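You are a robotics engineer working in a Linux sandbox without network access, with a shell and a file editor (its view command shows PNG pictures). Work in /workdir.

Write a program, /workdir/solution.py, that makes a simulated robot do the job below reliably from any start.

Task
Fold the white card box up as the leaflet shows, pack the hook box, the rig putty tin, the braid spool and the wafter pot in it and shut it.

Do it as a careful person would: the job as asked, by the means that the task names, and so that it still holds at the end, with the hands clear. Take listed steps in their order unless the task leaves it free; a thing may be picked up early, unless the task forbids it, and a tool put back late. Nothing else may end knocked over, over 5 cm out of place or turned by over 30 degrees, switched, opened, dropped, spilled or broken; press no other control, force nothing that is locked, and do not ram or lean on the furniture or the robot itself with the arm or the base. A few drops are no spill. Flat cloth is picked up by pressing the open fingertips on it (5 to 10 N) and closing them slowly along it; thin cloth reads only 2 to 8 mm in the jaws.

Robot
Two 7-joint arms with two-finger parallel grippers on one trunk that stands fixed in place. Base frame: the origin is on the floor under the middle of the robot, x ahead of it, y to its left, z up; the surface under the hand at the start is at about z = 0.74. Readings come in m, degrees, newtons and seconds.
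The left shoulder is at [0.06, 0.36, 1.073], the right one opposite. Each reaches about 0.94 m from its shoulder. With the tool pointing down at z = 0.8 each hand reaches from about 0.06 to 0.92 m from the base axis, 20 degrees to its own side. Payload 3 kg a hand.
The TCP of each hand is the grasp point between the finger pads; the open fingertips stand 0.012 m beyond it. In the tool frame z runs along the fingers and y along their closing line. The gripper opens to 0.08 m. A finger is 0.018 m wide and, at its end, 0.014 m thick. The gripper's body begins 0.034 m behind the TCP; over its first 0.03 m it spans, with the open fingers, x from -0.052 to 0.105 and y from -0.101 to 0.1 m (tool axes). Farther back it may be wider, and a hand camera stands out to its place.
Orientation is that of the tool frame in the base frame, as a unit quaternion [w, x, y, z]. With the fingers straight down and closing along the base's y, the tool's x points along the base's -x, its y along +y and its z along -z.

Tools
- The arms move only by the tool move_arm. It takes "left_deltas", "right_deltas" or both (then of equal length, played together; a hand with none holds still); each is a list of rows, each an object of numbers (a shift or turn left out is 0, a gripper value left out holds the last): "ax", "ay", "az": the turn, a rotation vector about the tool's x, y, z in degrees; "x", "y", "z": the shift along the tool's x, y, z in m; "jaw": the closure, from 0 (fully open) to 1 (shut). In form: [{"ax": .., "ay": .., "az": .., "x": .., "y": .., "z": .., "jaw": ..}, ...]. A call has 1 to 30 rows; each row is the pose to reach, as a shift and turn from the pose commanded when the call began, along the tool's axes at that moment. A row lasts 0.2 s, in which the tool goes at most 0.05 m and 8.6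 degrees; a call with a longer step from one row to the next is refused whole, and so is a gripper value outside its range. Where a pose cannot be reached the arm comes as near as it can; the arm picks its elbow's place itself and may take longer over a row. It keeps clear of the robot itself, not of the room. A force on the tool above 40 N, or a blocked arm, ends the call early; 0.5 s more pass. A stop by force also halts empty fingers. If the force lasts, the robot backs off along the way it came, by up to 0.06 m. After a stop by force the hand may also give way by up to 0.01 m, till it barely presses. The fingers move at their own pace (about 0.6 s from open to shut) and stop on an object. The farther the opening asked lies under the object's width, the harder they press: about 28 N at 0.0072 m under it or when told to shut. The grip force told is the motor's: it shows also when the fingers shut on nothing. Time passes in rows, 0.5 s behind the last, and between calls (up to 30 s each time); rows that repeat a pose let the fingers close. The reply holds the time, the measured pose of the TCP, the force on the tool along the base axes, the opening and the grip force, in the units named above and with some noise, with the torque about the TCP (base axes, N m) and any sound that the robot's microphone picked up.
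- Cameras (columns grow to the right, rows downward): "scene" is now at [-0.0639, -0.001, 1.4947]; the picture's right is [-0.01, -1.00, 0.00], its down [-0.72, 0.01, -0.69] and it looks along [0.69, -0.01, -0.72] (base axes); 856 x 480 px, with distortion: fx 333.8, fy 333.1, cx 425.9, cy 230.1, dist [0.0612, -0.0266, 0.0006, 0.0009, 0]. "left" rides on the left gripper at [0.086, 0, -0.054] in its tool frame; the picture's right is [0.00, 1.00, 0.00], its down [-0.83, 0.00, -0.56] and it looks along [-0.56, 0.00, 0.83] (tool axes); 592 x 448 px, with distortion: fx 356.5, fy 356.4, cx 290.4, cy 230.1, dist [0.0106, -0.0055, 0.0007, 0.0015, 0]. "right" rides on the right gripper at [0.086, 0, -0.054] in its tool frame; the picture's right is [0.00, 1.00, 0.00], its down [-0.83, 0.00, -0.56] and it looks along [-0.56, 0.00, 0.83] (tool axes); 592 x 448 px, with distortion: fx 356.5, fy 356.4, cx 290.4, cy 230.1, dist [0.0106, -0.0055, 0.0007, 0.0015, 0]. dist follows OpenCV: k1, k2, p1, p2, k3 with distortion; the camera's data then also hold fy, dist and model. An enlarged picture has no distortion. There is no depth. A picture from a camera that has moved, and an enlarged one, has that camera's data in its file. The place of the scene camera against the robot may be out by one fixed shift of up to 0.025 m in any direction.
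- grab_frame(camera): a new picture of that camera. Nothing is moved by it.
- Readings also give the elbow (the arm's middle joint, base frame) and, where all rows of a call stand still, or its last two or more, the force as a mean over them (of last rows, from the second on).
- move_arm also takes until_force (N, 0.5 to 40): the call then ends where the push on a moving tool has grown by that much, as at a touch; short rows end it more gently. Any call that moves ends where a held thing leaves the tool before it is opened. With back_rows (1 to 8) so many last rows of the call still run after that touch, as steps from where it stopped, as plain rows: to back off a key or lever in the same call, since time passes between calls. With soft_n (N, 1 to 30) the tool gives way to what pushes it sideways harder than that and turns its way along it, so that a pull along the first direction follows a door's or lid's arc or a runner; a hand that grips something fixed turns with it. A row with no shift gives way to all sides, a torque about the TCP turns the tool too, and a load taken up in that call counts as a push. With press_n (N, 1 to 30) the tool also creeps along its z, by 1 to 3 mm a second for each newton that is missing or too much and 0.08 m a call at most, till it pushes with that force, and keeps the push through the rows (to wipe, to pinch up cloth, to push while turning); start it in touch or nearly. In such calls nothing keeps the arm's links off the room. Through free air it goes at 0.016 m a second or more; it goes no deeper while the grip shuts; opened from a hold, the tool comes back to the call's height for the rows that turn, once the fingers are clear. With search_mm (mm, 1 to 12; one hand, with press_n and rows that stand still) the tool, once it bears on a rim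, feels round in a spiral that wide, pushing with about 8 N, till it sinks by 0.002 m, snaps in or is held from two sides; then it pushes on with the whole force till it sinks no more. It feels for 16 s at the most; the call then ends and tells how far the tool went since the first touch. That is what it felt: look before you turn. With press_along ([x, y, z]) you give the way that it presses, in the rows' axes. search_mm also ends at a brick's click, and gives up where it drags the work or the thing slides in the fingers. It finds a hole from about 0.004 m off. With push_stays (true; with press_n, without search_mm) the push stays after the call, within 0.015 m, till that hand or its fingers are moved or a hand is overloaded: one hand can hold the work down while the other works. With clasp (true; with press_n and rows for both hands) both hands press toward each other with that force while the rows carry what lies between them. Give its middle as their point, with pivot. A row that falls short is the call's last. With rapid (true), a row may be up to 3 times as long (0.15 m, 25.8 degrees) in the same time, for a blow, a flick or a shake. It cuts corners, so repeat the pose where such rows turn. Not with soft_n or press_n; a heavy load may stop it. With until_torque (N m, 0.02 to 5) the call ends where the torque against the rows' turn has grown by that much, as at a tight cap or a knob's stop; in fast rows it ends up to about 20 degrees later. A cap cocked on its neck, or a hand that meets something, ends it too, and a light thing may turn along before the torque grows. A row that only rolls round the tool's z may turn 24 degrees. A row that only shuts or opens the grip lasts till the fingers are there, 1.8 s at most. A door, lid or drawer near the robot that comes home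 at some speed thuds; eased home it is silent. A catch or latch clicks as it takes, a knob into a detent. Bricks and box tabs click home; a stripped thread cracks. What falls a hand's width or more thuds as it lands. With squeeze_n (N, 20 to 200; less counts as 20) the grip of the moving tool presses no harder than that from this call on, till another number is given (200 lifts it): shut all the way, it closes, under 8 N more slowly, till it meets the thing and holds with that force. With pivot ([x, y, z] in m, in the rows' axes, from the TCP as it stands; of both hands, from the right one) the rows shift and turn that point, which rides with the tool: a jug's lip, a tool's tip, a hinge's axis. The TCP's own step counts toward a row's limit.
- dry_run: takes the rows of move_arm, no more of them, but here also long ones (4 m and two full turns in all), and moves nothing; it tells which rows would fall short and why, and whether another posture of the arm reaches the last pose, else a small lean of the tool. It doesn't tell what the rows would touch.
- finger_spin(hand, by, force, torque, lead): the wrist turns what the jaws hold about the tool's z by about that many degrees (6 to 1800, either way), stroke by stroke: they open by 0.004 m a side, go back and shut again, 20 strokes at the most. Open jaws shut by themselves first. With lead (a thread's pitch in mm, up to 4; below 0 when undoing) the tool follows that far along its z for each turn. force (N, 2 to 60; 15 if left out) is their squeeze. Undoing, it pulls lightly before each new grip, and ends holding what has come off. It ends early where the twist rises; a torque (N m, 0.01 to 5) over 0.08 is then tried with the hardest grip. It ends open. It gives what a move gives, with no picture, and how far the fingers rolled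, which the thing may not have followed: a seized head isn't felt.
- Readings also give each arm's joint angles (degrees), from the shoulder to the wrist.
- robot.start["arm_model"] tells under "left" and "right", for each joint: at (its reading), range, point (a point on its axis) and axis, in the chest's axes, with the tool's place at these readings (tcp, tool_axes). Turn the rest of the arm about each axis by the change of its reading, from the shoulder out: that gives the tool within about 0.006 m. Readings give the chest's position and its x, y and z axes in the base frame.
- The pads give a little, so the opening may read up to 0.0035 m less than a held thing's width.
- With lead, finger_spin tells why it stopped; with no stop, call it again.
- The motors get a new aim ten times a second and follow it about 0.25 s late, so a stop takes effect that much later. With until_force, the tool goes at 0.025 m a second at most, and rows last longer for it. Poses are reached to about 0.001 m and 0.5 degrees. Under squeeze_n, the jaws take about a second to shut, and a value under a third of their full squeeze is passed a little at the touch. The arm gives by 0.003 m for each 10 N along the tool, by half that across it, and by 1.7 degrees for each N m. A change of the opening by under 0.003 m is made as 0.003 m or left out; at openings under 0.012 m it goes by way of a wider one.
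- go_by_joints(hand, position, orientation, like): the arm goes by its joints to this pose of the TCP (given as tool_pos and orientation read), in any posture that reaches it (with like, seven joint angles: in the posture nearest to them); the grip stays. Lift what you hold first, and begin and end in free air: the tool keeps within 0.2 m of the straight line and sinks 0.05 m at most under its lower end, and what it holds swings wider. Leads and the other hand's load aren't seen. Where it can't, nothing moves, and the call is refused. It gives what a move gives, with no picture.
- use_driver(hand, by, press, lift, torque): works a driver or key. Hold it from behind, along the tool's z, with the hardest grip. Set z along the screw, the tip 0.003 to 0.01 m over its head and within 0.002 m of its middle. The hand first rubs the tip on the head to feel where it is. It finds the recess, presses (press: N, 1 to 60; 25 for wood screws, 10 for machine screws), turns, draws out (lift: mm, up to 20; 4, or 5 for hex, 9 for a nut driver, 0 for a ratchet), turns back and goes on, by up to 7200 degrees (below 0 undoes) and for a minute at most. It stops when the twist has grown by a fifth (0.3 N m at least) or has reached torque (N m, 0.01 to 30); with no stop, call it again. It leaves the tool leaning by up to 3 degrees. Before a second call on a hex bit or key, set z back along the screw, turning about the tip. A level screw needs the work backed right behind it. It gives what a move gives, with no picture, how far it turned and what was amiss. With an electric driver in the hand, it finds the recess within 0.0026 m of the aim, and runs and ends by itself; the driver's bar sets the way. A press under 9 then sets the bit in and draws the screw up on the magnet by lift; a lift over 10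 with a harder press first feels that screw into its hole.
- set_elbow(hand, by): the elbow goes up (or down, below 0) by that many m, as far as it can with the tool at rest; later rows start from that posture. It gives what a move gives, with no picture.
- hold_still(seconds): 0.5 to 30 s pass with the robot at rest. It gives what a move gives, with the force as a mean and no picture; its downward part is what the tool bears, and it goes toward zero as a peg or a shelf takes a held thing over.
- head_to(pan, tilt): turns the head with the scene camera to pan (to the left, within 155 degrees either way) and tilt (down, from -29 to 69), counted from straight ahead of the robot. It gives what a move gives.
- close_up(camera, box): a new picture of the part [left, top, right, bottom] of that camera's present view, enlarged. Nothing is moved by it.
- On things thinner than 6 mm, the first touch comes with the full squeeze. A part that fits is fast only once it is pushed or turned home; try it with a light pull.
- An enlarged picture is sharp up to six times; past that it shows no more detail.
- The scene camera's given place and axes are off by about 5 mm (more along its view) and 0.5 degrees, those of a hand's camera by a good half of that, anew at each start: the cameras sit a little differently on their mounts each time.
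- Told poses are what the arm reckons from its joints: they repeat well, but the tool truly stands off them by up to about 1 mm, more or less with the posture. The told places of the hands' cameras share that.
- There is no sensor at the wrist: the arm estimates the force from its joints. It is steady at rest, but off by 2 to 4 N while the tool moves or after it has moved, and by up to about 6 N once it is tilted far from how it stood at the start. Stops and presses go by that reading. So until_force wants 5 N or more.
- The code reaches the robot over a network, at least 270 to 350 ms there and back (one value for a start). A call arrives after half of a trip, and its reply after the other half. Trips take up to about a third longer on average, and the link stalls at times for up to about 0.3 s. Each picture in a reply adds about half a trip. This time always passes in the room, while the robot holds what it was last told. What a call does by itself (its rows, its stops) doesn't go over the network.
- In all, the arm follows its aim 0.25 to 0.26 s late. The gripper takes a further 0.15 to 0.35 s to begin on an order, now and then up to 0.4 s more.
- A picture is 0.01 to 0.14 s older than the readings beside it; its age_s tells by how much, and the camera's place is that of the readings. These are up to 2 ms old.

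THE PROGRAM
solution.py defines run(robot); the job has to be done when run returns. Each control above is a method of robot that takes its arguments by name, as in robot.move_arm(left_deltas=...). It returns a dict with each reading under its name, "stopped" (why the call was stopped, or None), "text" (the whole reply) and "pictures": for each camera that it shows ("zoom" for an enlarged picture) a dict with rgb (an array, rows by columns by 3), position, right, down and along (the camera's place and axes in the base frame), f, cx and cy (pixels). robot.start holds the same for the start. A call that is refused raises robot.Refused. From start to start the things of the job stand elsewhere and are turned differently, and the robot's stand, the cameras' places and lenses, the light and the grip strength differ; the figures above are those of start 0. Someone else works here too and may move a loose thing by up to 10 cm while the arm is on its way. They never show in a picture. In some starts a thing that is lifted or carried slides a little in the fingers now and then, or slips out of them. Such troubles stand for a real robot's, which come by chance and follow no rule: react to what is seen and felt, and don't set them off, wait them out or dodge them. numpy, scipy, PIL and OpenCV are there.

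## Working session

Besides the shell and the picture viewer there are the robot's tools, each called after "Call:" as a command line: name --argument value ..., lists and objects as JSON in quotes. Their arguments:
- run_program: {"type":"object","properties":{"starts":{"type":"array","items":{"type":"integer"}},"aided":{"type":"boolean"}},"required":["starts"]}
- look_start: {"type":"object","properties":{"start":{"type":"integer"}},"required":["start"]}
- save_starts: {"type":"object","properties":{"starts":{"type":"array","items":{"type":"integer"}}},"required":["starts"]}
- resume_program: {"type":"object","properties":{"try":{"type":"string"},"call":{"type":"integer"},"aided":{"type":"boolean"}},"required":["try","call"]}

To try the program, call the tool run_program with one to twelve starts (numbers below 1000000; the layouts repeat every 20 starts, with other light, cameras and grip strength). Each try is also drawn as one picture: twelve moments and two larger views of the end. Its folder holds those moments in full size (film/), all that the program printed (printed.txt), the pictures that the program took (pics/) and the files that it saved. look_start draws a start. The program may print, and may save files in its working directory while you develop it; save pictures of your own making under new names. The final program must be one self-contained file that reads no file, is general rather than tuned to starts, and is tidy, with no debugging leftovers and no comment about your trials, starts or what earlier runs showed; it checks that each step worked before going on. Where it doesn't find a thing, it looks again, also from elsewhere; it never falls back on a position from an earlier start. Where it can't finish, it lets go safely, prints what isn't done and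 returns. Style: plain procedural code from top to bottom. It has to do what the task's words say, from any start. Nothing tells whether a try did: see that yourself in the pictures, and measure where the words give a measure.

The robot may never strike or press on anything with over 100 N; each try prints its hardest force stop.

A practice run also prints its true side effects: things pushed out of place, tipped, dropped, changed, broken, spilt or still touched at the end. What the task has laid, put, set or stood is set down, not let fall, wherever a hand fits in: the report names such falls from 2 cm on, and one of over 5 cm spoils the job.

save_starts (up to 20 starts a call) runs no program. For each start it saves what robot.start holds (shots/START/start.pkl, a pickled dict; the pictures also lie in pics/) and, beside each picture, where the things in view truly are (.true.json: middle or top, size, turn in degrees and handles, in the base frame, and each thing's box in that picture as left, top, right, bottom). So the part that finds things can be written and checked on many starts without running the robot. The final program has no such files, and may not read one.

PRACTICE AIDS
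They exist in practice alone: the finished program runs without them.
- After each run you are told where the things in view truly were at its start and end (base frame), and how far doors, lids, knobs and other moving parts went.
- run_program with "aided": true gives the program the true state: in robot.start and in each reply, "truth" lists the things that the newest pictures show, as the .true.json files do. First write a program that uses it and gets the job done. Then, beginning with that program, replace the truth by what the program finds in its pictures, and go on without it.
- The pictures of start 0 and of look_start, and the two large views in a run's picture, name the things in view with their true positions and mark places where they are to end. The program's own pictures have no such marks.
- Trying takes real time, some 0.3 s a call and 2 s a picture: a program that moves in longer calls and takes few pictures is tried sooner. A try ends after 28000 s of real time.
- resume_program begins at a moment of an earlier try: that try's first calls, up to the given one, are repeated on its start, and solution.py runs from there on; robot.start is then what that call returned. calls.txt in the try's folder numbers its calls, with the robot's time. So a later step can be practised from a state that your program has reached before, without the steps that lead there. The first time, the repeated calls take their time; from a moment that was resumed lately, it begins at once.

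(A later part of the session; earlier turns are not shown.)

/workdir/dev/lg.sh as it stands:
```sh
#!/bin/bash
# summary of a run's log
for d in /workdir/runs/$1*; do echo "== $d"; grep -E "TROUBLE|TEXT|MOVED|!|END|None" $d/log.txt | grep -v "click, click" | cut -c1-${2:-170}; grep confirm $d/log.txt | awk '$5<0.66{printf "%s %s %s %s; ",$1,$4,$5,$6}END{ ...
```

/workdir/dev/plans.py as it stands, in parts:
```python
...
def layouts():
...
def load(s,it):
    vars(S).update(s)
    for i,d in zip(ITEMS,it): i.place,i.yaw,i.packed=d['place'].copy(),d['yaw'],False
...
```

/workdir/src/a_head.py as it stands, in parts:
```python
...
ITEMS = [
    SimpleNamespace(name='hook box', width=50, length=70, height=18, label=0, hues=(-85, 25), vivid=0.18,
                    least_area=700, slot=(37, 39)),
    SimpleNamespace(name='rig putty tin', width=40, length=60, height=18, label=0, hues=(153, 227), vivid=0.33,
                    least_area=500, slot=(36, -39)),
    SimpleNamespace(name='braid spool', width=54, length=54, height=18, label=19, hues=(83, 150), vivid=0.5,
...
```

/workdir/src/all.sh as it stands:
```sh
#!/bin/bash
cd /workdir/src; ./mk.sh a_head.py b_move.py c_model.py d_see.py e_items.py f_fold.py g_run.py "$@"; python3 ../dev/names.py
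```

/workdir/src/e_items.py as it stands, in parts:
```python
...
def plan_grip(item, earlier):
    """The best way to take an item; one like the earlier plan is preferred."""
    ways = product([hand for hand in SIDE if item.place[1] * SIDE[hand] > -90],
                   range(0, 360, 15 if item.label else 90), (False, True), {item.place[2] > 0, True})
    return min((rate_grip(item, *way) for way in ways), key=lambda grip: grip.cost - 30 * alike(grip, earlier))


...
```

```bash
cd /workdir; cut -c1-190 runs/095*/log.txt | head -50
```

```text
[323] LOOK t=832 [492.4  -0.4 -89.5] err [0.4 0.6 0.5] sup 0.91 back=30 flap=62 be+=86 w+=93 be-=86 w-=95
[326] item stays_put left wafter pot (array([816.5, 244. ,   0. ]), 0) err (array([-1.5,  3. ]), 'dz 0', '')
[327]   pick_up<put_in F [-327. -241.   34.] F[ 2. -3.  2.] o80  fron=90 top=81 back=30 flap=62 w+=95 s-=90 fe-=90 w-=93
[328] item stays_put left wafter pot None err ([0.908, 0.254, 0.753], 'dz 0', '')
[335] item hunt scene wafter pot (array([903.4, 255. ,   0. ]), 0) err (array([-4.6,  1. ]), 'dz 0', '')
[341] item stays_put left wafter pot (array([906.3, 256. ,   0. ]), 0) err (array([-1.7,  2. ]), 'dz 0', '')
[342]   set_gap<slide_out F [-413. -252.   85.] F[ 1. -1.  2.] o0  be+=86 be-=86
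[343]   slide_out<pick_up F [-431. -252.   40.] F[ 2. -2.  0.] o0  
[344]   slide_out<pick_up F [-366. -276.   31.] F[-0. -0.  4.] o0  
[345]   slide_out<pick_up F [-365. -276.   70.] F[ 2. -2. -0.] o0  
[348] item slide_out scene wafter pot (array([840.5, 280. ,   0. ]), 0) err (array([-1.5,  2. ]), 'dz 0', '')
[351] item stays_put left wafter pot (array([840.5, 279. ,   0. ]), 0) err (array([-1.5,  1. ]), 'dz 0', '')
[352]   pick_up<put_in F [-350. -275.   34.] F[ 3. -2.  2.] o80  
[353] item stays_put left wafter pot (array([840.5, 280. ,   0. ]), 0) err (array([-1.5,  2. ]), 'dz 0', '')
[354]   pick_up<put_in F [-350. -276.    7.] F[ 2. -0.  3.] o80  
[355]   set_gap<pick_up F [-350. -277.    7.] F[ 3. -0.  2.] o51  
[358]   set_down<put_aside F [-301. -289.   22.] F[ 0. -2.  2.] o51  inne=98
[359]   set_down<put_aside F [-301. -289.    8.] F[ 2. -0.  4.] o51  
[360]   set_gap<set_down F [-301. -289.    7.] F[ 1. -1.  1.] o58  
[361]   set_down<put_aside F [-300. -289.   77.] F[1. 0. 1.] o58  
[362] item set_down left wafter pot (array([790.6, 291. ,   0. ]), 0) err (array([-1.4,  2. ]), 'dz 0', '')
[366] LOOK t=926 [492.4  -0.6 -89.5] err [0.4 0.4 0.5] sup 0.91 back=30 flap=62 be+=86 w+=93 be-=86 w-=95
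[369] item stays_put left wafter pot (array([790.6, 291. ,   0. ]), 0) err (array([-1.4,  2. ]), 'dz 0', '')
[370]   pick_up<put_in F [-301. -289.   34.] F[ 1. -3.  1.] o80  
[371] item stays_put left wafter pot (array([790.6, 292. ,   0. ]), 0) err (array([-1.4,  3. ]), 'dz 0', '')
[372]   pick_up<put_in F [-301. -289.    7.] F[ 2. -2.  2.] o80  
[373]   set_gap<pick_up F [-301. -289.    7.] F[ 2. -2.  2.] o51  
[375] confirm left 115 0.76 put_in
[375] item put_in left wafter pot (array([527.3, -37. ,  65. ]), 0) err (array([-1.7,  3. ]), 'dz 0', '')
[376]   set_down<put_in F [-36.  38.  25.] F[ 3. -1.  0.] o51  s+=89
[377]   set_down<put_in F [-36.  39.  11.] F[ 2. -2.  3.] o51  
[378]   set_gap<set_down F [-36.  39.  11.] F[ 2. -1.  2.] o58  
[379]   set_down<put_in F [-36.  38.  80.] F[ 1. -2. -1.] o58  
[380] item set_down left wafter pot (array([527.3, -39. ,   3. ]), 0) err (array([-1.7,  2. ]), 'dz 0', '')
[380] item set_down left wafter pot (array([527.3, -39. ,   3. ]), 0) err (array([-1.7,  2. ]), 'dz 0', '')
[384] LOOK t=964 [492.4  -0.5 -89.5] err [0.4 0.5 0.5] sup 0.92 back=30 flap=62 be+=86 w+=93 be-=86 w-=95
[384] END cpu 3
```

```bash
cd /workdir; for d in runs/0[6-9]*; do [ -f $d/log.txt ] && grep -B2 -A3 "TEXT stopped.*held thing" $d/log.txt | grep -E "set_gap<pick|held|set_down|put_in |MOVED|back_off" | cut -c1-110 | sed "s|^|${d:5} |" | head -4; done | head -50
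cat > dev/plans3.py <<'E'
exec(open('/workdir/dev/plans.py').read().split("if __name__")[0])
for L,(d,c,s,it) in sorted(layouts().items()):
    load(s,it)
    for item in ITEMS:
        g=plan_grip(item,None)
        if not g.easy or not g.packable: print(L,item.name,g.easy,g.packable,item.place,end='; ')
E
python3 dev/plans3.py
```

```text
068_start0 [221] TEXT stopped in row 6 (left hand): the held thing left the tool; the commanded pose is now the measured 
070_start4 [221] TEXT stopped in row 7 (right hand): the held thing left the tool; the commanded pose is now the measured
070_start4 [361]   set_gap<pick_up L [-329.  277.    7.] F[ 0.  0. -1.] o52  
070_start4 [363] TEXT stopped in row 3 (left hand): the held thing left the tool; the commanded pose is now the measured 
070_start4 [363] TROUBLE stopped in row 3 (left hand): the held thing left the tool; the commanded pose i
071_start0 [182] TEXT stopped in row 4 (left hand): the held thing left the tool; the commanded pose is now the measured 
073_start102 [297]   set_gap<pick_up L [-118.  477.    7.] F[-1.  0. -1.] o49  
073_start102 [299] TEXT stopped in row 7 (right hand): the held thing left the tool; the commanded pose is now the measured
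073_start102 [299] TROUBLE stopped in row 7 (right hand): the held thing left the tool; the commanded pose 
073_start102 [300]   set_gap<back_off L [-160.  291.  135.] F[0. 3. 0.] o24  
075_start101 [55]   set_gap<pick_up L [230. 197.   7.] F[0. 0. 2.] o39  
075_start101 [56] TEXT stopped in row 7 (right hand): the held thing left the tool; the commanded pose is now the measured 
075_start101 [56] TROUBLE stopped in row 7 (right hand): the held thing left the tool; the commanded pose 
075_start101 [57]   set_gap<back_off L [245. 350.  42.] F[ 0. -1.  1.] o24  
075_start115 [23]   set_gap<pick_up L [-51. 446.   7.] F[-1.  0.  2.] o39  
075_start115 [24] TEXT stopped in row 4 (right hand): the held thing left the tool; the commanded pose is now the measured 
075_start115 [24] TROUBLE stopped in row 4 (right hand): the held thing left the tool; the commanded pose 
075_start115 [25]   set_gap<back_off L [-70. 494.  42.] F[-1.  0.  2.] o29  
084_start113 [271]   pick_up<put_in L [ 27. 528.   7.] F[ 1. -0. -1.] o80  
084_start113 [272]   set_gap<pick_up L [ 27. 528.   7.] F[ 1. -0. -0.] o49  
084_start113 [273] TEXT stopped in row 6 (right hand): the held thing left the tool; the commanded pose is now the measured
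084_start113 [273] TROUBLE stopped in row 6 (right hand): the held thing left the tool; the commanded pose 
089_start113 [401]   set_gap<pick_up L [-38.  36.  11.] F[ 0. -2. -1.] o52  
089_start113 [402] TEXT stopped in row 4 (right hand): the held thing left the tool; the commanded pose is now the measured
089_start113 [402] TROUBLE stopped in row 4 (right hand): the held thing left the tool; the commanded pose 
089_start113 [403]   set_gap<back_off L [-37.  34.  73.] F[ 0. -1. -1.] o31  
093_start133 [24]   set_gap<pick_up L [183. 169.   7.] F[0. 0. 2.] o49  
093_start133 [25] TEXT stopped in row 8 (right hand): the held thing left the tool; the commanded pose is now the measured 
093_start133 [25] TROUBLE stopped in row 8 (right hand): the held thing left the tool; the commanded pose 
093_start133 [26]   set_gap<back_off L [276. 385.  42.] F[ 0. -1. -1.] o39  
093_start136 [325]   pick_up<put_in L [-251.  112.    7.] F[-3. -1. -2.] o80  
093_start136 [326]   set_gap<pick_up L [-251.  111.    7.] F[-3. -0. -2.] o51  
093_start136 [327] TEXT stopped in row 4 (left hand): the held thing left the tool; the commanded pose is now the measured 
093_start136 [327] TROUBLE stopped in row 4 (left hand): the held thing left the tool; the commanded pose i
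5 braid spool True False [892. 349.   0.]; 7 hook box True False [ 892. -477.    0.]; 15 wafter pot True False [870. 335.   0.]; 
```

```bash
cd /workdir/src; ./all.sh x_debug.py
```

```text
undefined main run
unused ['__doc__']
```

Call:
run_program --starts '[141,142,143,145,146,147]' --aided false

```text
start 141: the program ran to its end; ended at 1024 s after 410 calls; force stops 0; side effects: none; picture: runs/096_start141/film.png
truly, at the start (base frame, m): white card box middle [0.696, 0.026, 0.742], turned -174.0 degrees; hook box middle [0.572, -0.419, 0.749], turned -23.0 degrees; white card box inside top [0.696, 0.025, 0.743], turned -174.0 degrees; rig putty tin middle [0.489, -0.194, 0.749], turned 59.0 degrees; braid spool middle [0.75, 0.387, 0.749], turned 116.0 degrees; wafter pot middle [0.502, 0.24, 0.753], turned -125.0 degrees; white card box right lid wing middle [0.607, -0.218, 0.741], turned to 0.0 degrees (shut 90.0, open 0.0); white card box inner wall middle [0.678, 0.203, 0.742], turned to 0.0 degrees (shut 90.0, open 0.0); white card box right back ear middle [0.585, -0.103, 0.742], turned to 0.0 degrees (shut 90.0, open 0.0); white card box wall top middle [0.681, 0.174, 0.742], turned to 0.0 degrees (shut 90.0, open 0.0); white card box right front ear middle [0.562, 0.131, 0.741], turned to 0.0 degrees (shut 90.0, open 0.0); white card box front wall middle [0.684, 0.144, 0.742], turned to 0.0 degrees (shut 90.0, open 0.0); white card box lid middle [0.719, -0.204, 0.741], turned to 0.0 degrees (shut 90.0, open 0.0); white card box right side middle [0.573, 0.014, 0.742], turned to -0.0 degrees (shut 90.0, open 0.0); white card box back wall middle [0.707, -0.091, 0.741], turned to -0.0 degrees (shut 90.0, open 0.0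); white card box left front ear middle [0.807, 0.156, 0.741], turned to 0.0 degrees (shut 90.0, open 0.0)
truly, at the end (base frame, m): white card box middle [0.541, 0.013, 0.741], turned -179.0 degrees; hook box middle [0.505, -0.03, 0.752], turned 1.0 degrees; rig putty tin middle [0.505, 0.048, 0.752], turned 1.0 degrees; braid spool middle [0.576, 0.05, 0.752], turned 102.0 degrees; wafter pot middle [0.578, -0.027, 0.756], turned -140.0 degrees; white card box wall top middle [0.54, 0.102, 0.795], turned to 81.2 degrees (shut 90.0, open 0.0); white card box front wall middle [0.54, 0.105, 0.768], turned to 89.5 degrees (shut 90.0, open 0.0); white card box inner wall middle [0.54, 0.098, 0.769], turned to 97.9 degrees (shut 90.0, open 0.0); white card box lid flap middle [0.54, 0.094, 0.766], turned to 85.4 degrees (shut 90.0, open 0.0); white card box back wall middle [0.542, -0.079, 0.768], turned to 87.8 degrees (shut 90.0, open 0.0); white card box right back ear middle [0.475, -0.076, 0.768], turned to 89.7 degrees (shut 90.0, open 0.0); white card box left back ear middle [0.609, -0.074, 0.768], turned to 89.5 degrees (shut 90.0, open 0.0); white card box lid middle [0.541, 0.006, 0.791], turned to 94.4 degrees (shut 90.0, open 0.0); white card box right side middle [0.444, 0.012, 0.768], turned to 89.7 degrees (shut 90.0, open 0.0); white card box right lid wing middle [0.451, 0.008, 0.77], turned to 94.7 degrees (shut 90.0, open 0.0); white card box left side middle [0.638, 0.014, 0.768], turned to 89.8 degrees (shut 90.0, open 0.0)
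truly, parts that move: white card box right lid wing turns from 90 (shut) to 0 (open) degrees: 0 at the start, 0 to 161.3 on the way, 94.7 at the end; white card box inner wall turns from 90 (shut) to 0 (open) degrees: 0 at the start, 0 to 117.2 on the way, 97.9 at the end; white card box right back ear turns from 90 (shut) to 0 (open) degrees: 0 at the start, -40.9 to 146.5 on the way, 89.7 at the end; white card box wall top turns from 90 (shut) to 0 (open) degrees: 0 at the start, -0.1 to 81.3 on the way, 81.2 at the end; white card box right front ear turns from 90 (shut) to 0 (open) degrees: 0 at the start, -41 to 145.9 on the way, 89.6 at the end; white card box front wall turns from 90 (shut) to 0 (open) degrees: 0 at the start, -1.5 to 91.5 on the way, 89.5 at the end; white card box lid turns from 90 (shut) to 0 (open) degrees: 0 at the start, -0.5 to 94.4 on the way, 94.4 at the end; white card box right side turns from 90 (shut) to 0 (open) degrees: -0 at the start, -0 to 150 on the way, 89.7 at the end
The box is folded, packed and shut.

start 142: the program ran to its end; ended at 982 s after 382 calls; force stops 0; side effects: none; picture: runs/096_start142/film.png
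truly, at the start (base frame, m): white card box middle [0.623, 0.054, 0.741], turned 178.0 degrees; hook box middle [0.465, -0.356, 0.749], turned 166.0 degrees; white card box inside top [0.622, 0.052, 0.743], turned 178.0 degrees; rig putty tin middle [0.5, -0.457, 0.749], turned 24.0 degrees; braid spool middle [0.443, 0.27, 0.749], turned -53.0 degrees; wafter pot middle [0.746, 0.395, 0.753], turned 143.0 degrees; white card box right front ear middle [0.505, 0.176, 0.741], turned to -0.0 degrees (shut 90.0, open 0.0); white card box wall top middle [0.629, 0.202, 0.741], turned to -0.0 degrees (shut 90.0, open 0.0); white card box right side middle [0.499, 0.059, 0.741], turned to 0.0 degrees (shut 90.0, open 0.0); white card box front wall middle [0.627, 0.172, 0.741], turned to -0.0 degrees (shut 90.0, open 0.0); white card box inner wall middle [0.63, 0.231, 0.741], turned to -0.0 degrees (shut 90.0, open 0.0); white card box lid middle [0.613, -0.177, 0.741], turned to 0.0 degrees (shut 90.0, open 0.0); white card box right lid wing middle [0.5, -0.176, 0.741], turned to 0.0 degrees (shut 90.0, open 0.0); white card box lid flap middle [0.608, -0.286, 0.741], turned to 0.0 degrees (shut 90.0, open 0.0); white card box back wall middle [0.618, -0.064, 0.741], turned to -0.0 degrees (shut 90.0, open 0.0); white card box left lid wing middle [0.725, -0.185, 0.741], turned to 0.0 degrees (shut 90.0, open 0.0)
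truly, at the end (base frame, m): white card box middle [0.491, 0.013, 0.741], turned -179.0 degrees; hook box middle [0.455, -0.031, 0.752], turned 179.0 degrees; rig putty tin middle [0.454, 0.049, 0.752], turned 1.0 degrees; braid spool middle [0.526, 0.051, 0.752], turned -66.0 degrees; wafter pot middle [0.528, -0.026, 0.756], turned 128.0 degrees; white card box wall top middle [0.49, 0.101, 0.795], turned to 80.9 degrees (shut 90.0, open 0.0); white card box front wall middle [0.49, 0.105, 0.768], turned to 89.5 degrees (shut 90.0, open 0.0); white card box inner wall middle [0.49, 0.098, 0.769], turned to 98.2 degrees (shut 90.0, open 0.0); white card box lid flap middle [0.491, 0.093, 0.767], turned to 85.8 degrees (shut 90.0, open 0.0); white card box back wall middle [0.492, -0.08, 0.768], turned to 87.8 degrees (shut 90.0, open 0.0); white card box left back ear middle [0.559, -0.075, 0.768], turned to 89.5 degrees (shut 90.0, open 0.0); white card box right back ear middle [0.425, -0.076, 0.768], turned to 89.7 degrees (shut 90.0, open 0.0); white card box lid middle [0.491, 0.006, 0.792], turned to 94.0 degrees (shut 90.0, open 0.0); white card box left side middle [0.588, 0.014, 0.768], turned to 89.8 degrees (shut 90.0, open 0.0); white card box left lid wing middle [0.582, 0.009, 0.771], turned to 92.9 degrees (shut 90.0, open 0.0); white card box right side middle [0.395, 0.012, 0.768], turned to 89.6 degrees (shut 90.0, open 0.0)
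truly, parts that move: white card box right front ear turns from 90 (shut) to 0 (open) degrees: -0 at the start, -46.7 to 145.8 on the way, 89.6 at the end; white card box wall top turns from 90 (shut) to 0 (open) degrees: -0 at the start, -0.1 to 80.9 on the way, 80.9 at the end; white card box right side turns from 90 (shut) to 0 (open) degrees: 0 at the start, 0 to 151.5 on the way, 89.6 at the end; white card box front wall turns from 90 (shut) to 0 (open) degrees: -0 at the start, -1.3 to 91.4 on the way, 89.5 at the end; white card box inner wall turns from 90 (shut) to 0 (open) degrees: -0 at the start, -0 to 113.6 on the way, 98.2 at the end; white card box lid turns from 90 (shut) to 0 (open) degrees: 0 at the start, -0.7 to 94 on the way, 94 at the end; white card box right lid wing turns from 90 (shut) to 0 (open) degrees: 0 at the start, 0 to 161.6 on the way, 95.5 at the end; white card box lid flap turns from 90 (shut) to 0 (open) degrees: 0 at the start, 0 to 105.3 on the way, 85.8 at the end
The box is folded, packed and shut.

start 143: the program ran to its end; ended at 945 s after 367 calls; force stops 0; side effects: none; picture: runs/096_start143/film.png
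truly, at the start (base frame, m): white card box middle [0.648, 0.055, 0.741], turned 163.0 degrees; hook box middle [0.794, -0.339, 0.749], turned 177.0 degrees; white card box inside top [0.647, 0.054, 0.743], turned 163.0 degrees; rig putty tin middle [0.557, -0.474, 0.749], turned 77.0 degrees; braid spool middle [0.52, 0.324, 0.749], turned -85.0 degrees; wafter pot middle [0.712, 0.434, 0.753], turned 1.0 degrees; white card box lid middle [0.58, -0.166, 0.741], turned to 0.0 degrees (shut 90.0, open 0.0); white card box lid flap middle [0.548, -0.269, 0.741], turned to 0.0 degrees (shut 90.0, open 0.0); white card box left lid wing middle [0.686, -0.202, 0.741], turned to 0.0 degrees (shut 90.0, open 0.0); white card box right lid wing middle [0.471, -0.136, 0.741], turned to 0.0 degrees (shut 90.0, open 0.0); white card box back wall middle [0.613, -0.058, 0.741], turned to -0.0 degrees (shut 90.0, open 0.0); white card box right front ear middle [0.565, 0.204, 0.741], turned to -0.0 degrees (shut 90.0, open 0.0); white card box left back ear middle [0.731, -0.093, 0.741], turned to 0.0 degrees (shut 90.0, open 0.0); white card box wall top middle [0.692, 0.197, 0.741], turned to -0.0 degrees (shut 90.0, open 0.0); white card box inner wall middle [0.7, 0.225, 0.741], turned to -0.0 degrees (shut 90.0, open 0.0); white card box right back ear middle [0.496, -0.021, 0.741], turned to 0.0 degrees (shut 90.0, open 0.0)
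truly, at the end (base frame, m): white card box middle [0.486, 0.01, 0.741], turned 180.0 degrees; hook box middle [0.449, -0.031, 0.752], turned -180.0 degrees; rig putty tin middle [0.45, 0.048, 0.752], turned 0.0 degrees; braid spool middle [0.521, 0.046, 0.752], turned -102.0 degrees; wafter pot middle [0.522, -0.029, 0.756], turned -14.0 degrees; white card box wall top middle [0.487, 0.099, 0.795], turned to 81.8 degrees (shut 90.0, open 0.0); white card box front wall middle [0.487, 0.102, 0.768], turned to 89.5 degrees (shut 90.0, open 0.0); white card box inner wall middle [0.487, 0.095, 0.769], turned to 97.3 degrees (shut 90.0, open 0.0); white card box lid flap middle [0.487, 0.09, 0.768], turned to 86.0 degrees (shut 90.0, open 0.0); white card box back wall middle [0.485, -0.083, 0.768], turned to 87.7 degrees (shut 90.0, open 0.0); white card box left back ear middle [0.553, -0.079, 0.768], turned to 89.5 degrees (shut 90.0, open 0.0); white card box right back ear middle [0.418, -0.078, 0.768], turned to 89.6 degrees (shut 90.0, open 0.0); white card box lid middle [0.486, 0.003, 0.792], turned to 93.9 degrees (shut 90.0, open 0.0); white card box left side middle [0.583, 0.009, 0.768], turned to 89.8 degrees (shut 90.0, open 0.0); white card box left lid wing middle [0.577, 0.005, 0.771], turned to 93.4 degrees (shut 90.0, open 0.0); white card box right side middle [0.389, 0.011, 0.768], turned to 89.5 degrees (shut 90.0, open 0.0)
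truly, parts that move: white card box lid turns from 90 (shut) to 0 (open) degrees: 0 at the start, -0.5 to 93.9 on the way, 93.9 at the end; white card box lid flap turns from 90 (shut) to 0 (open) degrees: 0 at the start, 0 to 106.9 on the way, 86 at the end; white card box left lid wing turns from 90 (shut) to 0 (open) degrees: 0 at the start, 0 to 158.8 on the way, 93.4 at the end; white card box right lid wing turns from 90 (shut) to 0 (open) degrees: 0 at the start, 0 to 161.5 on the way, 95.5 at the end; white card box back wall turns from 90 (shut) to 0 (open) degrees: -0 at the start, -0.2 to 90.5 on the way, 87.7 at the end; white card box right front ear turns from 90 (shut) to 0 (open) degrees: -0 at the start, -39.5 to 146 on the way, 89.6 at the end; white card box left back ear turns from 90 (shut) to 0 (open) degrees: 0 at the start, -31.4 to 146 on the way, 89.5 at the end; white card box wall top turns from 90 (shut) to 0 (open) degrees: -0 at the start, -0.1 to 82 on the way, 81.8 at the end
The box is folded, packed and shut.

start 145: the program ran to its end; ended at 1076 s after 415 calls; force stops 0; side effects: none; picture: runs/096_start145/film.png
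truly, at the start (base frame, m): white card box middle [0.642, 0.044, 0.741], turned 164.0 degrees; hook box middle [0.667, -0.408, 0.749], turned 20.0 degrees; white card box inside top [0.641, 0.043, 0.743], turned 164.0 degrees; rig putty tin middle [0.561, -0.377, 0.749], turned 86.0 degrees; braid spool middle [0.89, 0.35, 0.749], turned -157.0 degrees; wafter pot middle [0.805, 0.261, 0.753], turned 115.0 degrees; white card box right front ear middle [0.555, 0.19, 0.741], turned to -0.0 degrees (shut 90.0, open 0.0); white card box front wall middle [0.674, 0.158, 0.741], turned to -0.0 degrees (shut 90.0, open 0.0); white card box wall top middle [0.682, 0.187, 0.741], turned to -0.0 degrees (shut 90.0, open 0.0); white card box inner wall middle [0.69, 0.215, 0.741], turned to -0.0 degrees (shut 90.0, open 0.0); white card box right lid wing middle [0.47, -0.152, 0.741], turned to 0.0 degrees (shut 90.0, open 0.0); white card box right side middle [0.523, 0.077, 0.741], turned to 0.0 degrees (shut 90.0, open 0.0); white card box lid middle [0.58, -0.179, 0.741], turned to 0.0 degrees (shut 90.0, open 0.0); white card box lid flap middle [0.55, -0.283, 0.741], turned to 0.0 degrees (shut 90.0, open 0.0); white card box right back ear middle [0.492, -0.036, 0.741], turned to 0.0 degrees (shut 90.0, open 0.0); white card box back wall middle [0.61, -0.07, 0.741], turned to -0.0 degrees (shut 90.0, open 0.0)
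truly, at the end (base frame, m): white card box middle [0.543, 0.01, 0.741], turned -180.0 degrees; hook box middle [0.505, -0.03, 0.752], turned 0.0 degrees; rig putty tin middle [0.507, 0.048, 0.752], turned -180.0 degrees; braid spool middle [0.578, 0.048, 0.752], turned -171.0 degrees; wafter pot middle [0.578, -0.03, 0.756], turned 100.0 degrees; white card box wall top middle [0.543, 0.099, 0.795], turned to 80.1 degrees (shut 90.0, open 0.0); white card box front wall middle [0.543, 0.102, 0.768], turned to 89.6 degrees (shut 90.0, open 0.0); white card box inner wall middle [0.543, 0.095, 0.77], turned to 99.1 degrees (shut 90.0, open 0.0); white card box lid flap middle [0.543, 0.09, 0.767], turned to 86.0 degrees (shut 90.0, open 0.0); white card box back wall middle [0.543, -0.082, 0.768], turned to 87.7 degrees (shut 90.0, open 0.0); white card box right back ear middle [0.475, -0.078, 0.768], turned to 89.7 degrees (shut 90.0, open 0.0); white card box left back ear middle [0.61, -0.078, 0.768], turned to 89.5 degrees (shut 90.0, open 0.0); white card box lid middle [0.543, 0.003, 0.792], turned to 93.9 degrees (shut 90.0, open 0.0); white card box right side middle [0.446, 0.01, 0.768], turned to 89.6 degrees (shut 90.0, open 0.0); white card box right lid wing middle [0.452, 0.006, 0.771], turned to 94.2 degrees (shut 90.0, open 0.0); white card box left lid wing middle [0.634, 0.006, 0.771], turned to 92.6 degrees (shut 90.0, open 0.0)
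truly, parts that move: white card box right front ear turns from 90 (shut) to 0 (open) degrees: -0 at the start, -48.7 to 146.1 on the way, 89.6 at the end; white card box front wall turns from 90 (shut) to 0 (open) degrees: -0 at the start, -0.6 to 91.5 on the way, 89.6 at the end; white card box wall top turns from 90 (shut) to 0 (open) degrees: -0 at the start, -0.1 to 80.2 on the way, 80.1 at the end; white card box inner wall turns from 90 (shut) to 0 (open) degrees: -0 at the start, -0 to 117 on the way, 99.1 at the end; white card box right lid wing turns from 90 (shut) to 0 (open) degrees: 0 at the start, 0 to 160.5 on the way, 94.2 at the end; white card box right side turns from 90 (shut) to 0 (open) degrees: 0 at the start, 0 to 152 on the way, 89.6 at the end; white card box lid turns from 90 (shut) to 0 (open) degrees: 0 at the start, -0.5 to 93.9 on the way, 93.9 at the end; white card box lid flap turns from 90 (shut) to 0 (open) degrees: 0 at the start, 0 to 106.6 on the way, 86 at the end
Backing off: stopped in row 8 (right hand): the held thing left the tool; the commanded pose is now the measured one
The box is folded, packed and shut.

start 146: the program ran to its end; ended at 959 s after 377 calls; force stops 0; side effects: none; picture: runs/096_start146/film.png
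truly, at the start (base frame, m): white card box middle [0.541, 0.063, 0.741], turned -156.0 degrees; hook box middle [0.447, -0.396, 0.749], turned 125.0 degrees; white card box inside top [0.542, 0.061, 0.743], turned -156.0 degrees; rig putty tin middle [0.685, -0.381, 0.749], turned -8.0 degrees; braid spool middle [0.733, 0.217, 0.749], turned 134.0 degrees; wafter pot middle [0.712, 0.464, 0.753], turned 116.0 degrees; white card box lid middle [0.636, -0.148, 0.741], turned to 0.0 degrees (shut 90.0, open 0.0); white card box wall top middle [0.481, 0.198, 0.741], turned to -0.0 degrees (shut 90.0, open 0.0); white card box inner wall middle [0.469, 0.225, 0.741], turned to -0.0 degrees (shut 90.0, open 0.0); white card box right lid wing middle [0.534, -0.198, 0.741], turned to 0.0 degrees (shut 90.0, open 0.0); white card box front wall middle [0.493, 0.171, 0.741], turned to -0.0 degrees (shut 90.0, open 0.0); white card box lid flap middle [0.68, -0.247, 0.741], turned to 0.0 degrees (shut 90.0, open 0.0); white card box back wall middle [0.59, -0.045, 0.741], turned to -0.0 degrees (shut 90.0, open 0.0); white card box right front ear middle [0.381, 0.12, 0.741], turned to -0.0 degrees (shut 90.0, open 0.0); white card box left lid wing middle [0.74, -0.106, 0.741], turned to 0.0 degrees (shut 90.0, open 0.0); white card box left front ear middle [0.606, 0.22, 0.741], turned to -0.0 degrees (shut 90.0, open 0.0)
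truly, at the end (base frame, m): white card box middle [0.489, 0.012, 0.741], turned -179.0 degrees; hook box middle [0.453, -0.032, 0.752], turned -179.0 degrees; rig putty tin middle [0.452, 0.047, 0.752], turned 1.0 degrees; braid spool middle [0.523, 0.05, 0.752], turned 122.0 degrees; wafter pot middle [0.525, -0.026, 0.756], turned 103.0 degrees; white card box wall top middle [0.487, 0.1, 0.795], turned to 81.2 degrees (shut 90.0, open 0.0); white card box front wall middle [0.487, 0.104, 0.768], turned to 89.5 degrees (shut 90.0, open 0.0); white card box inner wall middle [0.487, 0.097, 0.769], turned to 97.9 degrees (shut 90.0, open 0.0); white card box lid flap middle [0.487, 0.092, 0.767], turned to 85.6 degrees (shut 90.0, open 0.0); white card box back wall middle [0.491, -0.081, 0.768], turned to 87.8 degrees (shut 90.0, open 0.0); white card box left back ear middle [0.558, -0.075, 0.768], turned to 89.5 degrees (shut 90.0, open 0.0); white card box right back ear middle [0.423, -0.078, 0.768], turned to 89.7 degrees (shut 90.0, open 0.0); white card box lid middle [0.489, 0.005, 0.792], turned to 94.2 degrees (shut 90.0, open 0.0); white card box left side middle [0.586, 0.014, 0.768], turned to 89.9 degrees (shut 90.0, open 0.0); white card box left lid wing middle [0.58, 0.009, 0.771], turned to 93.4 degrees (shut 90.0, open 0.0); white card box right side middle [0.392, 0.01, 0.768], turned to 89.6 degrees (shut 90.0, open 0.0)
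truly, parts that move: white card box lid turns from 90 (shut) to 0 (open) degrees: 0 at the start, 0 to 94.2 on the way, 94.2 at the end; white card box wall top turns from 90 (shut) to 0 (open) degrees: -0 at the start, -0.1 to 81.2 on the way, 81.2 at the end; white card box inner wall turns from 90 (shut) to 0 (open) degrees: -0 at the start, -0 to 111.1 on the way, 97.9 at the end; white card box right lid wing turns from 90 (shut) to 0 (open) degrees: 0 at the start, 0 to 161 on the way, 95.2 at the end; white card box front wall turns from 90 (shut) to 0 (open) degrees: -0 at the start, -1.8 to 91.4 on the way, 89.5 at the end; white card box lid flap turns from 90 (shut) to 0 (open) degrees: 0 at the start, 0 to 105.4 on the way, 85.6 at the end; white card box back wall turns from 90 (shut) to 0 (open) degrees: -0 at the start, -0.2 to 90.5 on the way, 87.8 at the end; white card box right front ear turns from 90 (shut) to 0 (open) degrees: -0 at the start, -44.8 to 145.7 on the way, 89.6 at the end
The box is folded, packed and shut.

start 147: the program ran to its end; ended at 1074 s after 422 calls; force stops 1, the hardest at 40 N; side effects: none; picture: runs/096_start147/film.png
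truly, at the start (base frame, m): white card box middle [0.71, -0.056, 0.741], turned 175.0 degrees; hook box middle [0.894, -0.478, 0.749], turned -29.0 degrees; white card box inside top [0.71, -0.057, 0.743], turned 175.0 degrees; rig putty tin middle [0.696, -0.529, 0.749], turned -94.0 degrees; braid spool middle [0.693, 0.208, 0.749], turned 33.0 degrees; wafter pot middle [0.696, 0.353, 0.753], turned -48.0 degrees; white card box right front ear middle [0.596, 0.071, 0.741], turned to -0.0 degrees (shut 90.0, open 0.0); white card box right lid wing middle [0.579, -0.281, 0.741], turned to 0.0 degrees (shut 90.0, open 0.0); white card box lid flap middle [0.683, -0.394, 0.741], turned to 0.0 degrees (shut 90.0, open 0.0); white card box lid middle [0.691, -0.286, 0.741], turned to 0.0 degrees (shut 90.0, open 0.0); white card box inner wall middle [0.724, 0.121, 0.741], turned to -0.0 degrees (shut 90.0, open 0.0); white card box right side middle [0.587, -0.046, 0.741], turned to 0.0 degrees (shut 90.0, open 0.0); white card box wall top middle [0.722, 0.092, 0.741], turned to -0.0 degrees (shut 90.0, open 0.0); white card box right back ear middle [0.578, -0.163, 0.741], turned to 0.0 degrees (shut 90.0, open 0.0); white card box front wall middle [0.719, 0.062, 0.741], turned to -0.0 degrees (shut 90.0, open 0.0); white card box back wall middle [0.7, -0.174, 0.741], turned to -0.0 degrees (shut 90.0, open 0.0)
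truly, at the end (base frame, m): white card box middle [0.638, 0.005, 0.741], turned -180.0 degrees; hook box middle [0.602, -0.036, 0.752], turned 2.0 degrees; rig putty tin middle [0.603, 0.042, 0.752], turned 2.0 degrees; braid spool middle [0.674, 0.043, 0.752], turned 18.0 degrees; wafter pot middle [0.676, -0.034, 0.756], turned -63.0 degrees; white card box wall top middle [0.637, 0.094, 0.795], turned to 88.1 degrees (shut 90.0, open 0.0); white card box right back ear middle [0.571, -0.084, 0.768], turned to 89.5 degrees (shut 90.0, open 0.0); white card box front wall middle [0.637, 0.097, 0.768], turned to 89.5 degrees (shut 90.0, open 0.0); white card box inner wall middle [0.637, 0.09, 0.769], turned to 91.1 degrees (shut 90.0, open 0.0); white card box back wall middle [0.638, -0.087, 0.768], turned to 87.7 degrees (shut 90.0, open 0.0); white card box lid flap middle [0.637, 0.085, 0.767], turned to 85.8 degrees (shut 90.0, open 0.0); white card box left back ear middle [0.706, -0.083, 0.768], turned to 89.5 degrees (shut 90.0, open 0.0); white card box right side middle [0.541, 0.005, 0.768], turned to 89.6 degrees (shut 90.0, open 0.0); white card box right lid wing middle [0.547, 0.001, 0.771], turned to 94.0 degrees (shut 90.0, open 0.0); white card box lid middle [0.638, -0.002, 0.792], turned to 94.0 degrees (shut 90.0, open 0.0)
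truly, parts that move: white card box right front ear turns from 90 (shut) to 0 (open) degrees: -0 at the start, -36.5 to 145.9 on the way, 89.6 at the end; white card box right lid wing turns from 90 (shut) to 0 (open) degrees: 0 at the start, 0 to 160.3 on the way, 94 at the end; white card box lid flap turns from 90 (shut) to 0 (open) degrees: 0 at the start, 0 to 105.5 on the way, 85.8 at the end; white card box lid turns from 90 (shut) to 0 (open) degrees: 0 at the start, -0.5 to 94 on the way, 94 at the end; white card box inner wall turns from 90 (shut) to 0 (open) degrees: -0 at the start, -0 to 117.5 on the way, 91.1 at the end; white card box right side turns from 90 (shut) to 0 (open) degrees: 0 at the start, 0 to 148.9 on the way, 89.6 at the end; white card box wall top turns from 90 (shut) to 0 (open) degrees: -0 at the start, -0.1 to 88.3 on the way, 88.1 at the end; white card box right back ear turns from 90 (shut) to 0 (open) degrees: 0 at the start, -36.5 to 146.3 on the way, 89.5 at the end
The box is folded, packed and shut.
```

```bash
cd /workdir; dev/lg.sh 096 130; dev/lg.sh 093_start13 130; grep -B3 -A3 "TEXT stopped.*force" runs/096_start147/log.txt runs/093_start136/log.txt | cut -d/ -f3- | cut -c1-150
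```

```text
== /workdir/runs/096_start141
[397] slide 11.2 err None lid 69 flap 60 
[410] END cpu 35


== /workdir/runs/096_start142
[369] slide 11.6 err None lid 68 flap 60 
[382] END cpu 36
[312] 77 0.58 put_in; 

== /workdir/runs/096_start143
[354] slide 9.1 err None lid 69 flap 61 
[367] END cpu 35
[333] 112 0.62 put_in; 

== /workdir/runs/096_start145
[292] TEXT stopped in row 8 (right hand): the held thing left the tool; the commanded pose is now the measured one
[292] TROUBLE stopped in row 8 (right hand): the held thing left the tool; the commanded pose 
[381] item put_in left wafter pot None err 
[402] slide 8.4 err None lid 69 flap 61 
[415] END cpu 38
[327] 77 0.56 put_in; 

== /workdir/runs/096_start146
[364] slide 11.1 err None lid 68 flap 60 
[377] END cpu 37
[60] 561 0.64 drag; [288] 111 0.60 put_in; [307] 76 0.63 put_in; 

== /workdir/runs/096_start147
[198] TEXT stopped in row 1 (left hand): the held thing left the tool; the commanded pose is now the measured one
[200] TEXT stopped in row 7 (left hand): the held thing left the tool; the commanded pose is now the measured one
[204] TEXT stopped in row 6 (left hand): the force on the tool passed its limit at 40 N (the readings are from after the 
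[333] item put_in right hook box None err 
[409] slide 3.8 err None lid 69 flap 61 
[422] END cpu 33
[102] 159 0.63 hold_down; [352] 73 0.56 put_in; [388] 112 0.63 put_in; 

== /workdir/runs/093_start133
[25] TEXT stopped in row 8 (right hand): the held thing left the tool; the commanded pose is now the measured one
[25] TROUBLE stopped in row 8 (right hand): the held thing left the tool; the commanded pose 
[363] slide 13.0 err None lid 69 flap 61 
[376] END cpu 32
[58] 560 0.65 drag; [306] 77 0.45 put_in; 

== /workdir/runs/093_start136
[170] TEXT stopped in row 5 (right hand): the force on the tool passed its limit at 40 N (the readings are from after the
[327] TEXT stopped in row 4 (left hand): the held thing left the tool; the commanded pose is now the measured one
[327] TROUBLE stopped in row 4 (left hand): the held thing left the tool; the commanded pose i
[363] slide 13.4 err None lid 68 flap 61 
[376] END cpu 29
[310] 79 0.48 put_in; 

log.txt-[201]   astride<click_tabs F [ -0. -86.  17.] F[ 1.  0. -1.] o9 L [  3. 201.  25.] F[ 0. -2. -2.] o80  
log.txt-[202]   astride<click_tabs F [ -0. -85.  17.] F[ 1. -0. -1.] o14 L [  3. 201.  25.] F[ 0. -2. -2.] o80  
log.txt-[203]   astride<click_tabs F [ -0. -85.  17.] F[ 1.  0. -0.] o9 L [  3. 201.  25.] F[ 0. -2. -2.] o80  
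log.txt:[204] TEXT stopped in row 6 (left hand): the force on the tool passed its limit at 40 N (the readings are from after the 
log.txt-[204]   astride<click_tabs F [ -0. -85.  12.] F[ 0.  0. -1.] o9 L [  3. 201.  25.] F[ 1. -2. -1.] o80  
log.txt-[205]   astride<click_tabs F [ -2. -84.  12.] F[ 7. -2. 27.] o16 L [  4. 201.  26.] F[ 1. -2. -1.] o80  
log.txt-[206]   astride<click_tabs F [ -1. -87.  16.] F[ 2. -1. -0.] o16 L [  3. 201.  25.] F[ 1. -2. -1.] o80  
--
log.txt-[167]   astride<click_tabs F [  0. -86.  17.] F[-0. -1. -0.] o9 L [  3. 201.  25.] F[-2. -0. -1.] o80  
log.txt-[168]   astride<click_tabs F [  0. -85.  17.] F[-0. -2. -1.] o15 L [  3. 201.  25.] F[-2. -0. -1.] o80  
log.txt-[169]   astride<click_tabs F [  0. -85.  17.] F[-1. -1. -0.] o9 L [  3. 201.  25.] F[-2. -0. -1.] o80  
log.txt:[170] TEXT stopped in row 5 (right hand): the force on the tool passed its limit at 40 N (the readings are from after the
log.txt-[170]   astride<click_tabs F [ -1. -86.  12.] F[-0. -1.  0.] o9 L [  3. 201.  25.] F[-2. -1. -2.] o80  
log.txt-[171] TEXT heard: click, click
log.txt-[171]   astride<click_tabs F [ -1. -84.  11.] F[ 2. -2. 20.] o16 L [  4. 201.  25.] F[-2. -1. -2.] o80  
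```

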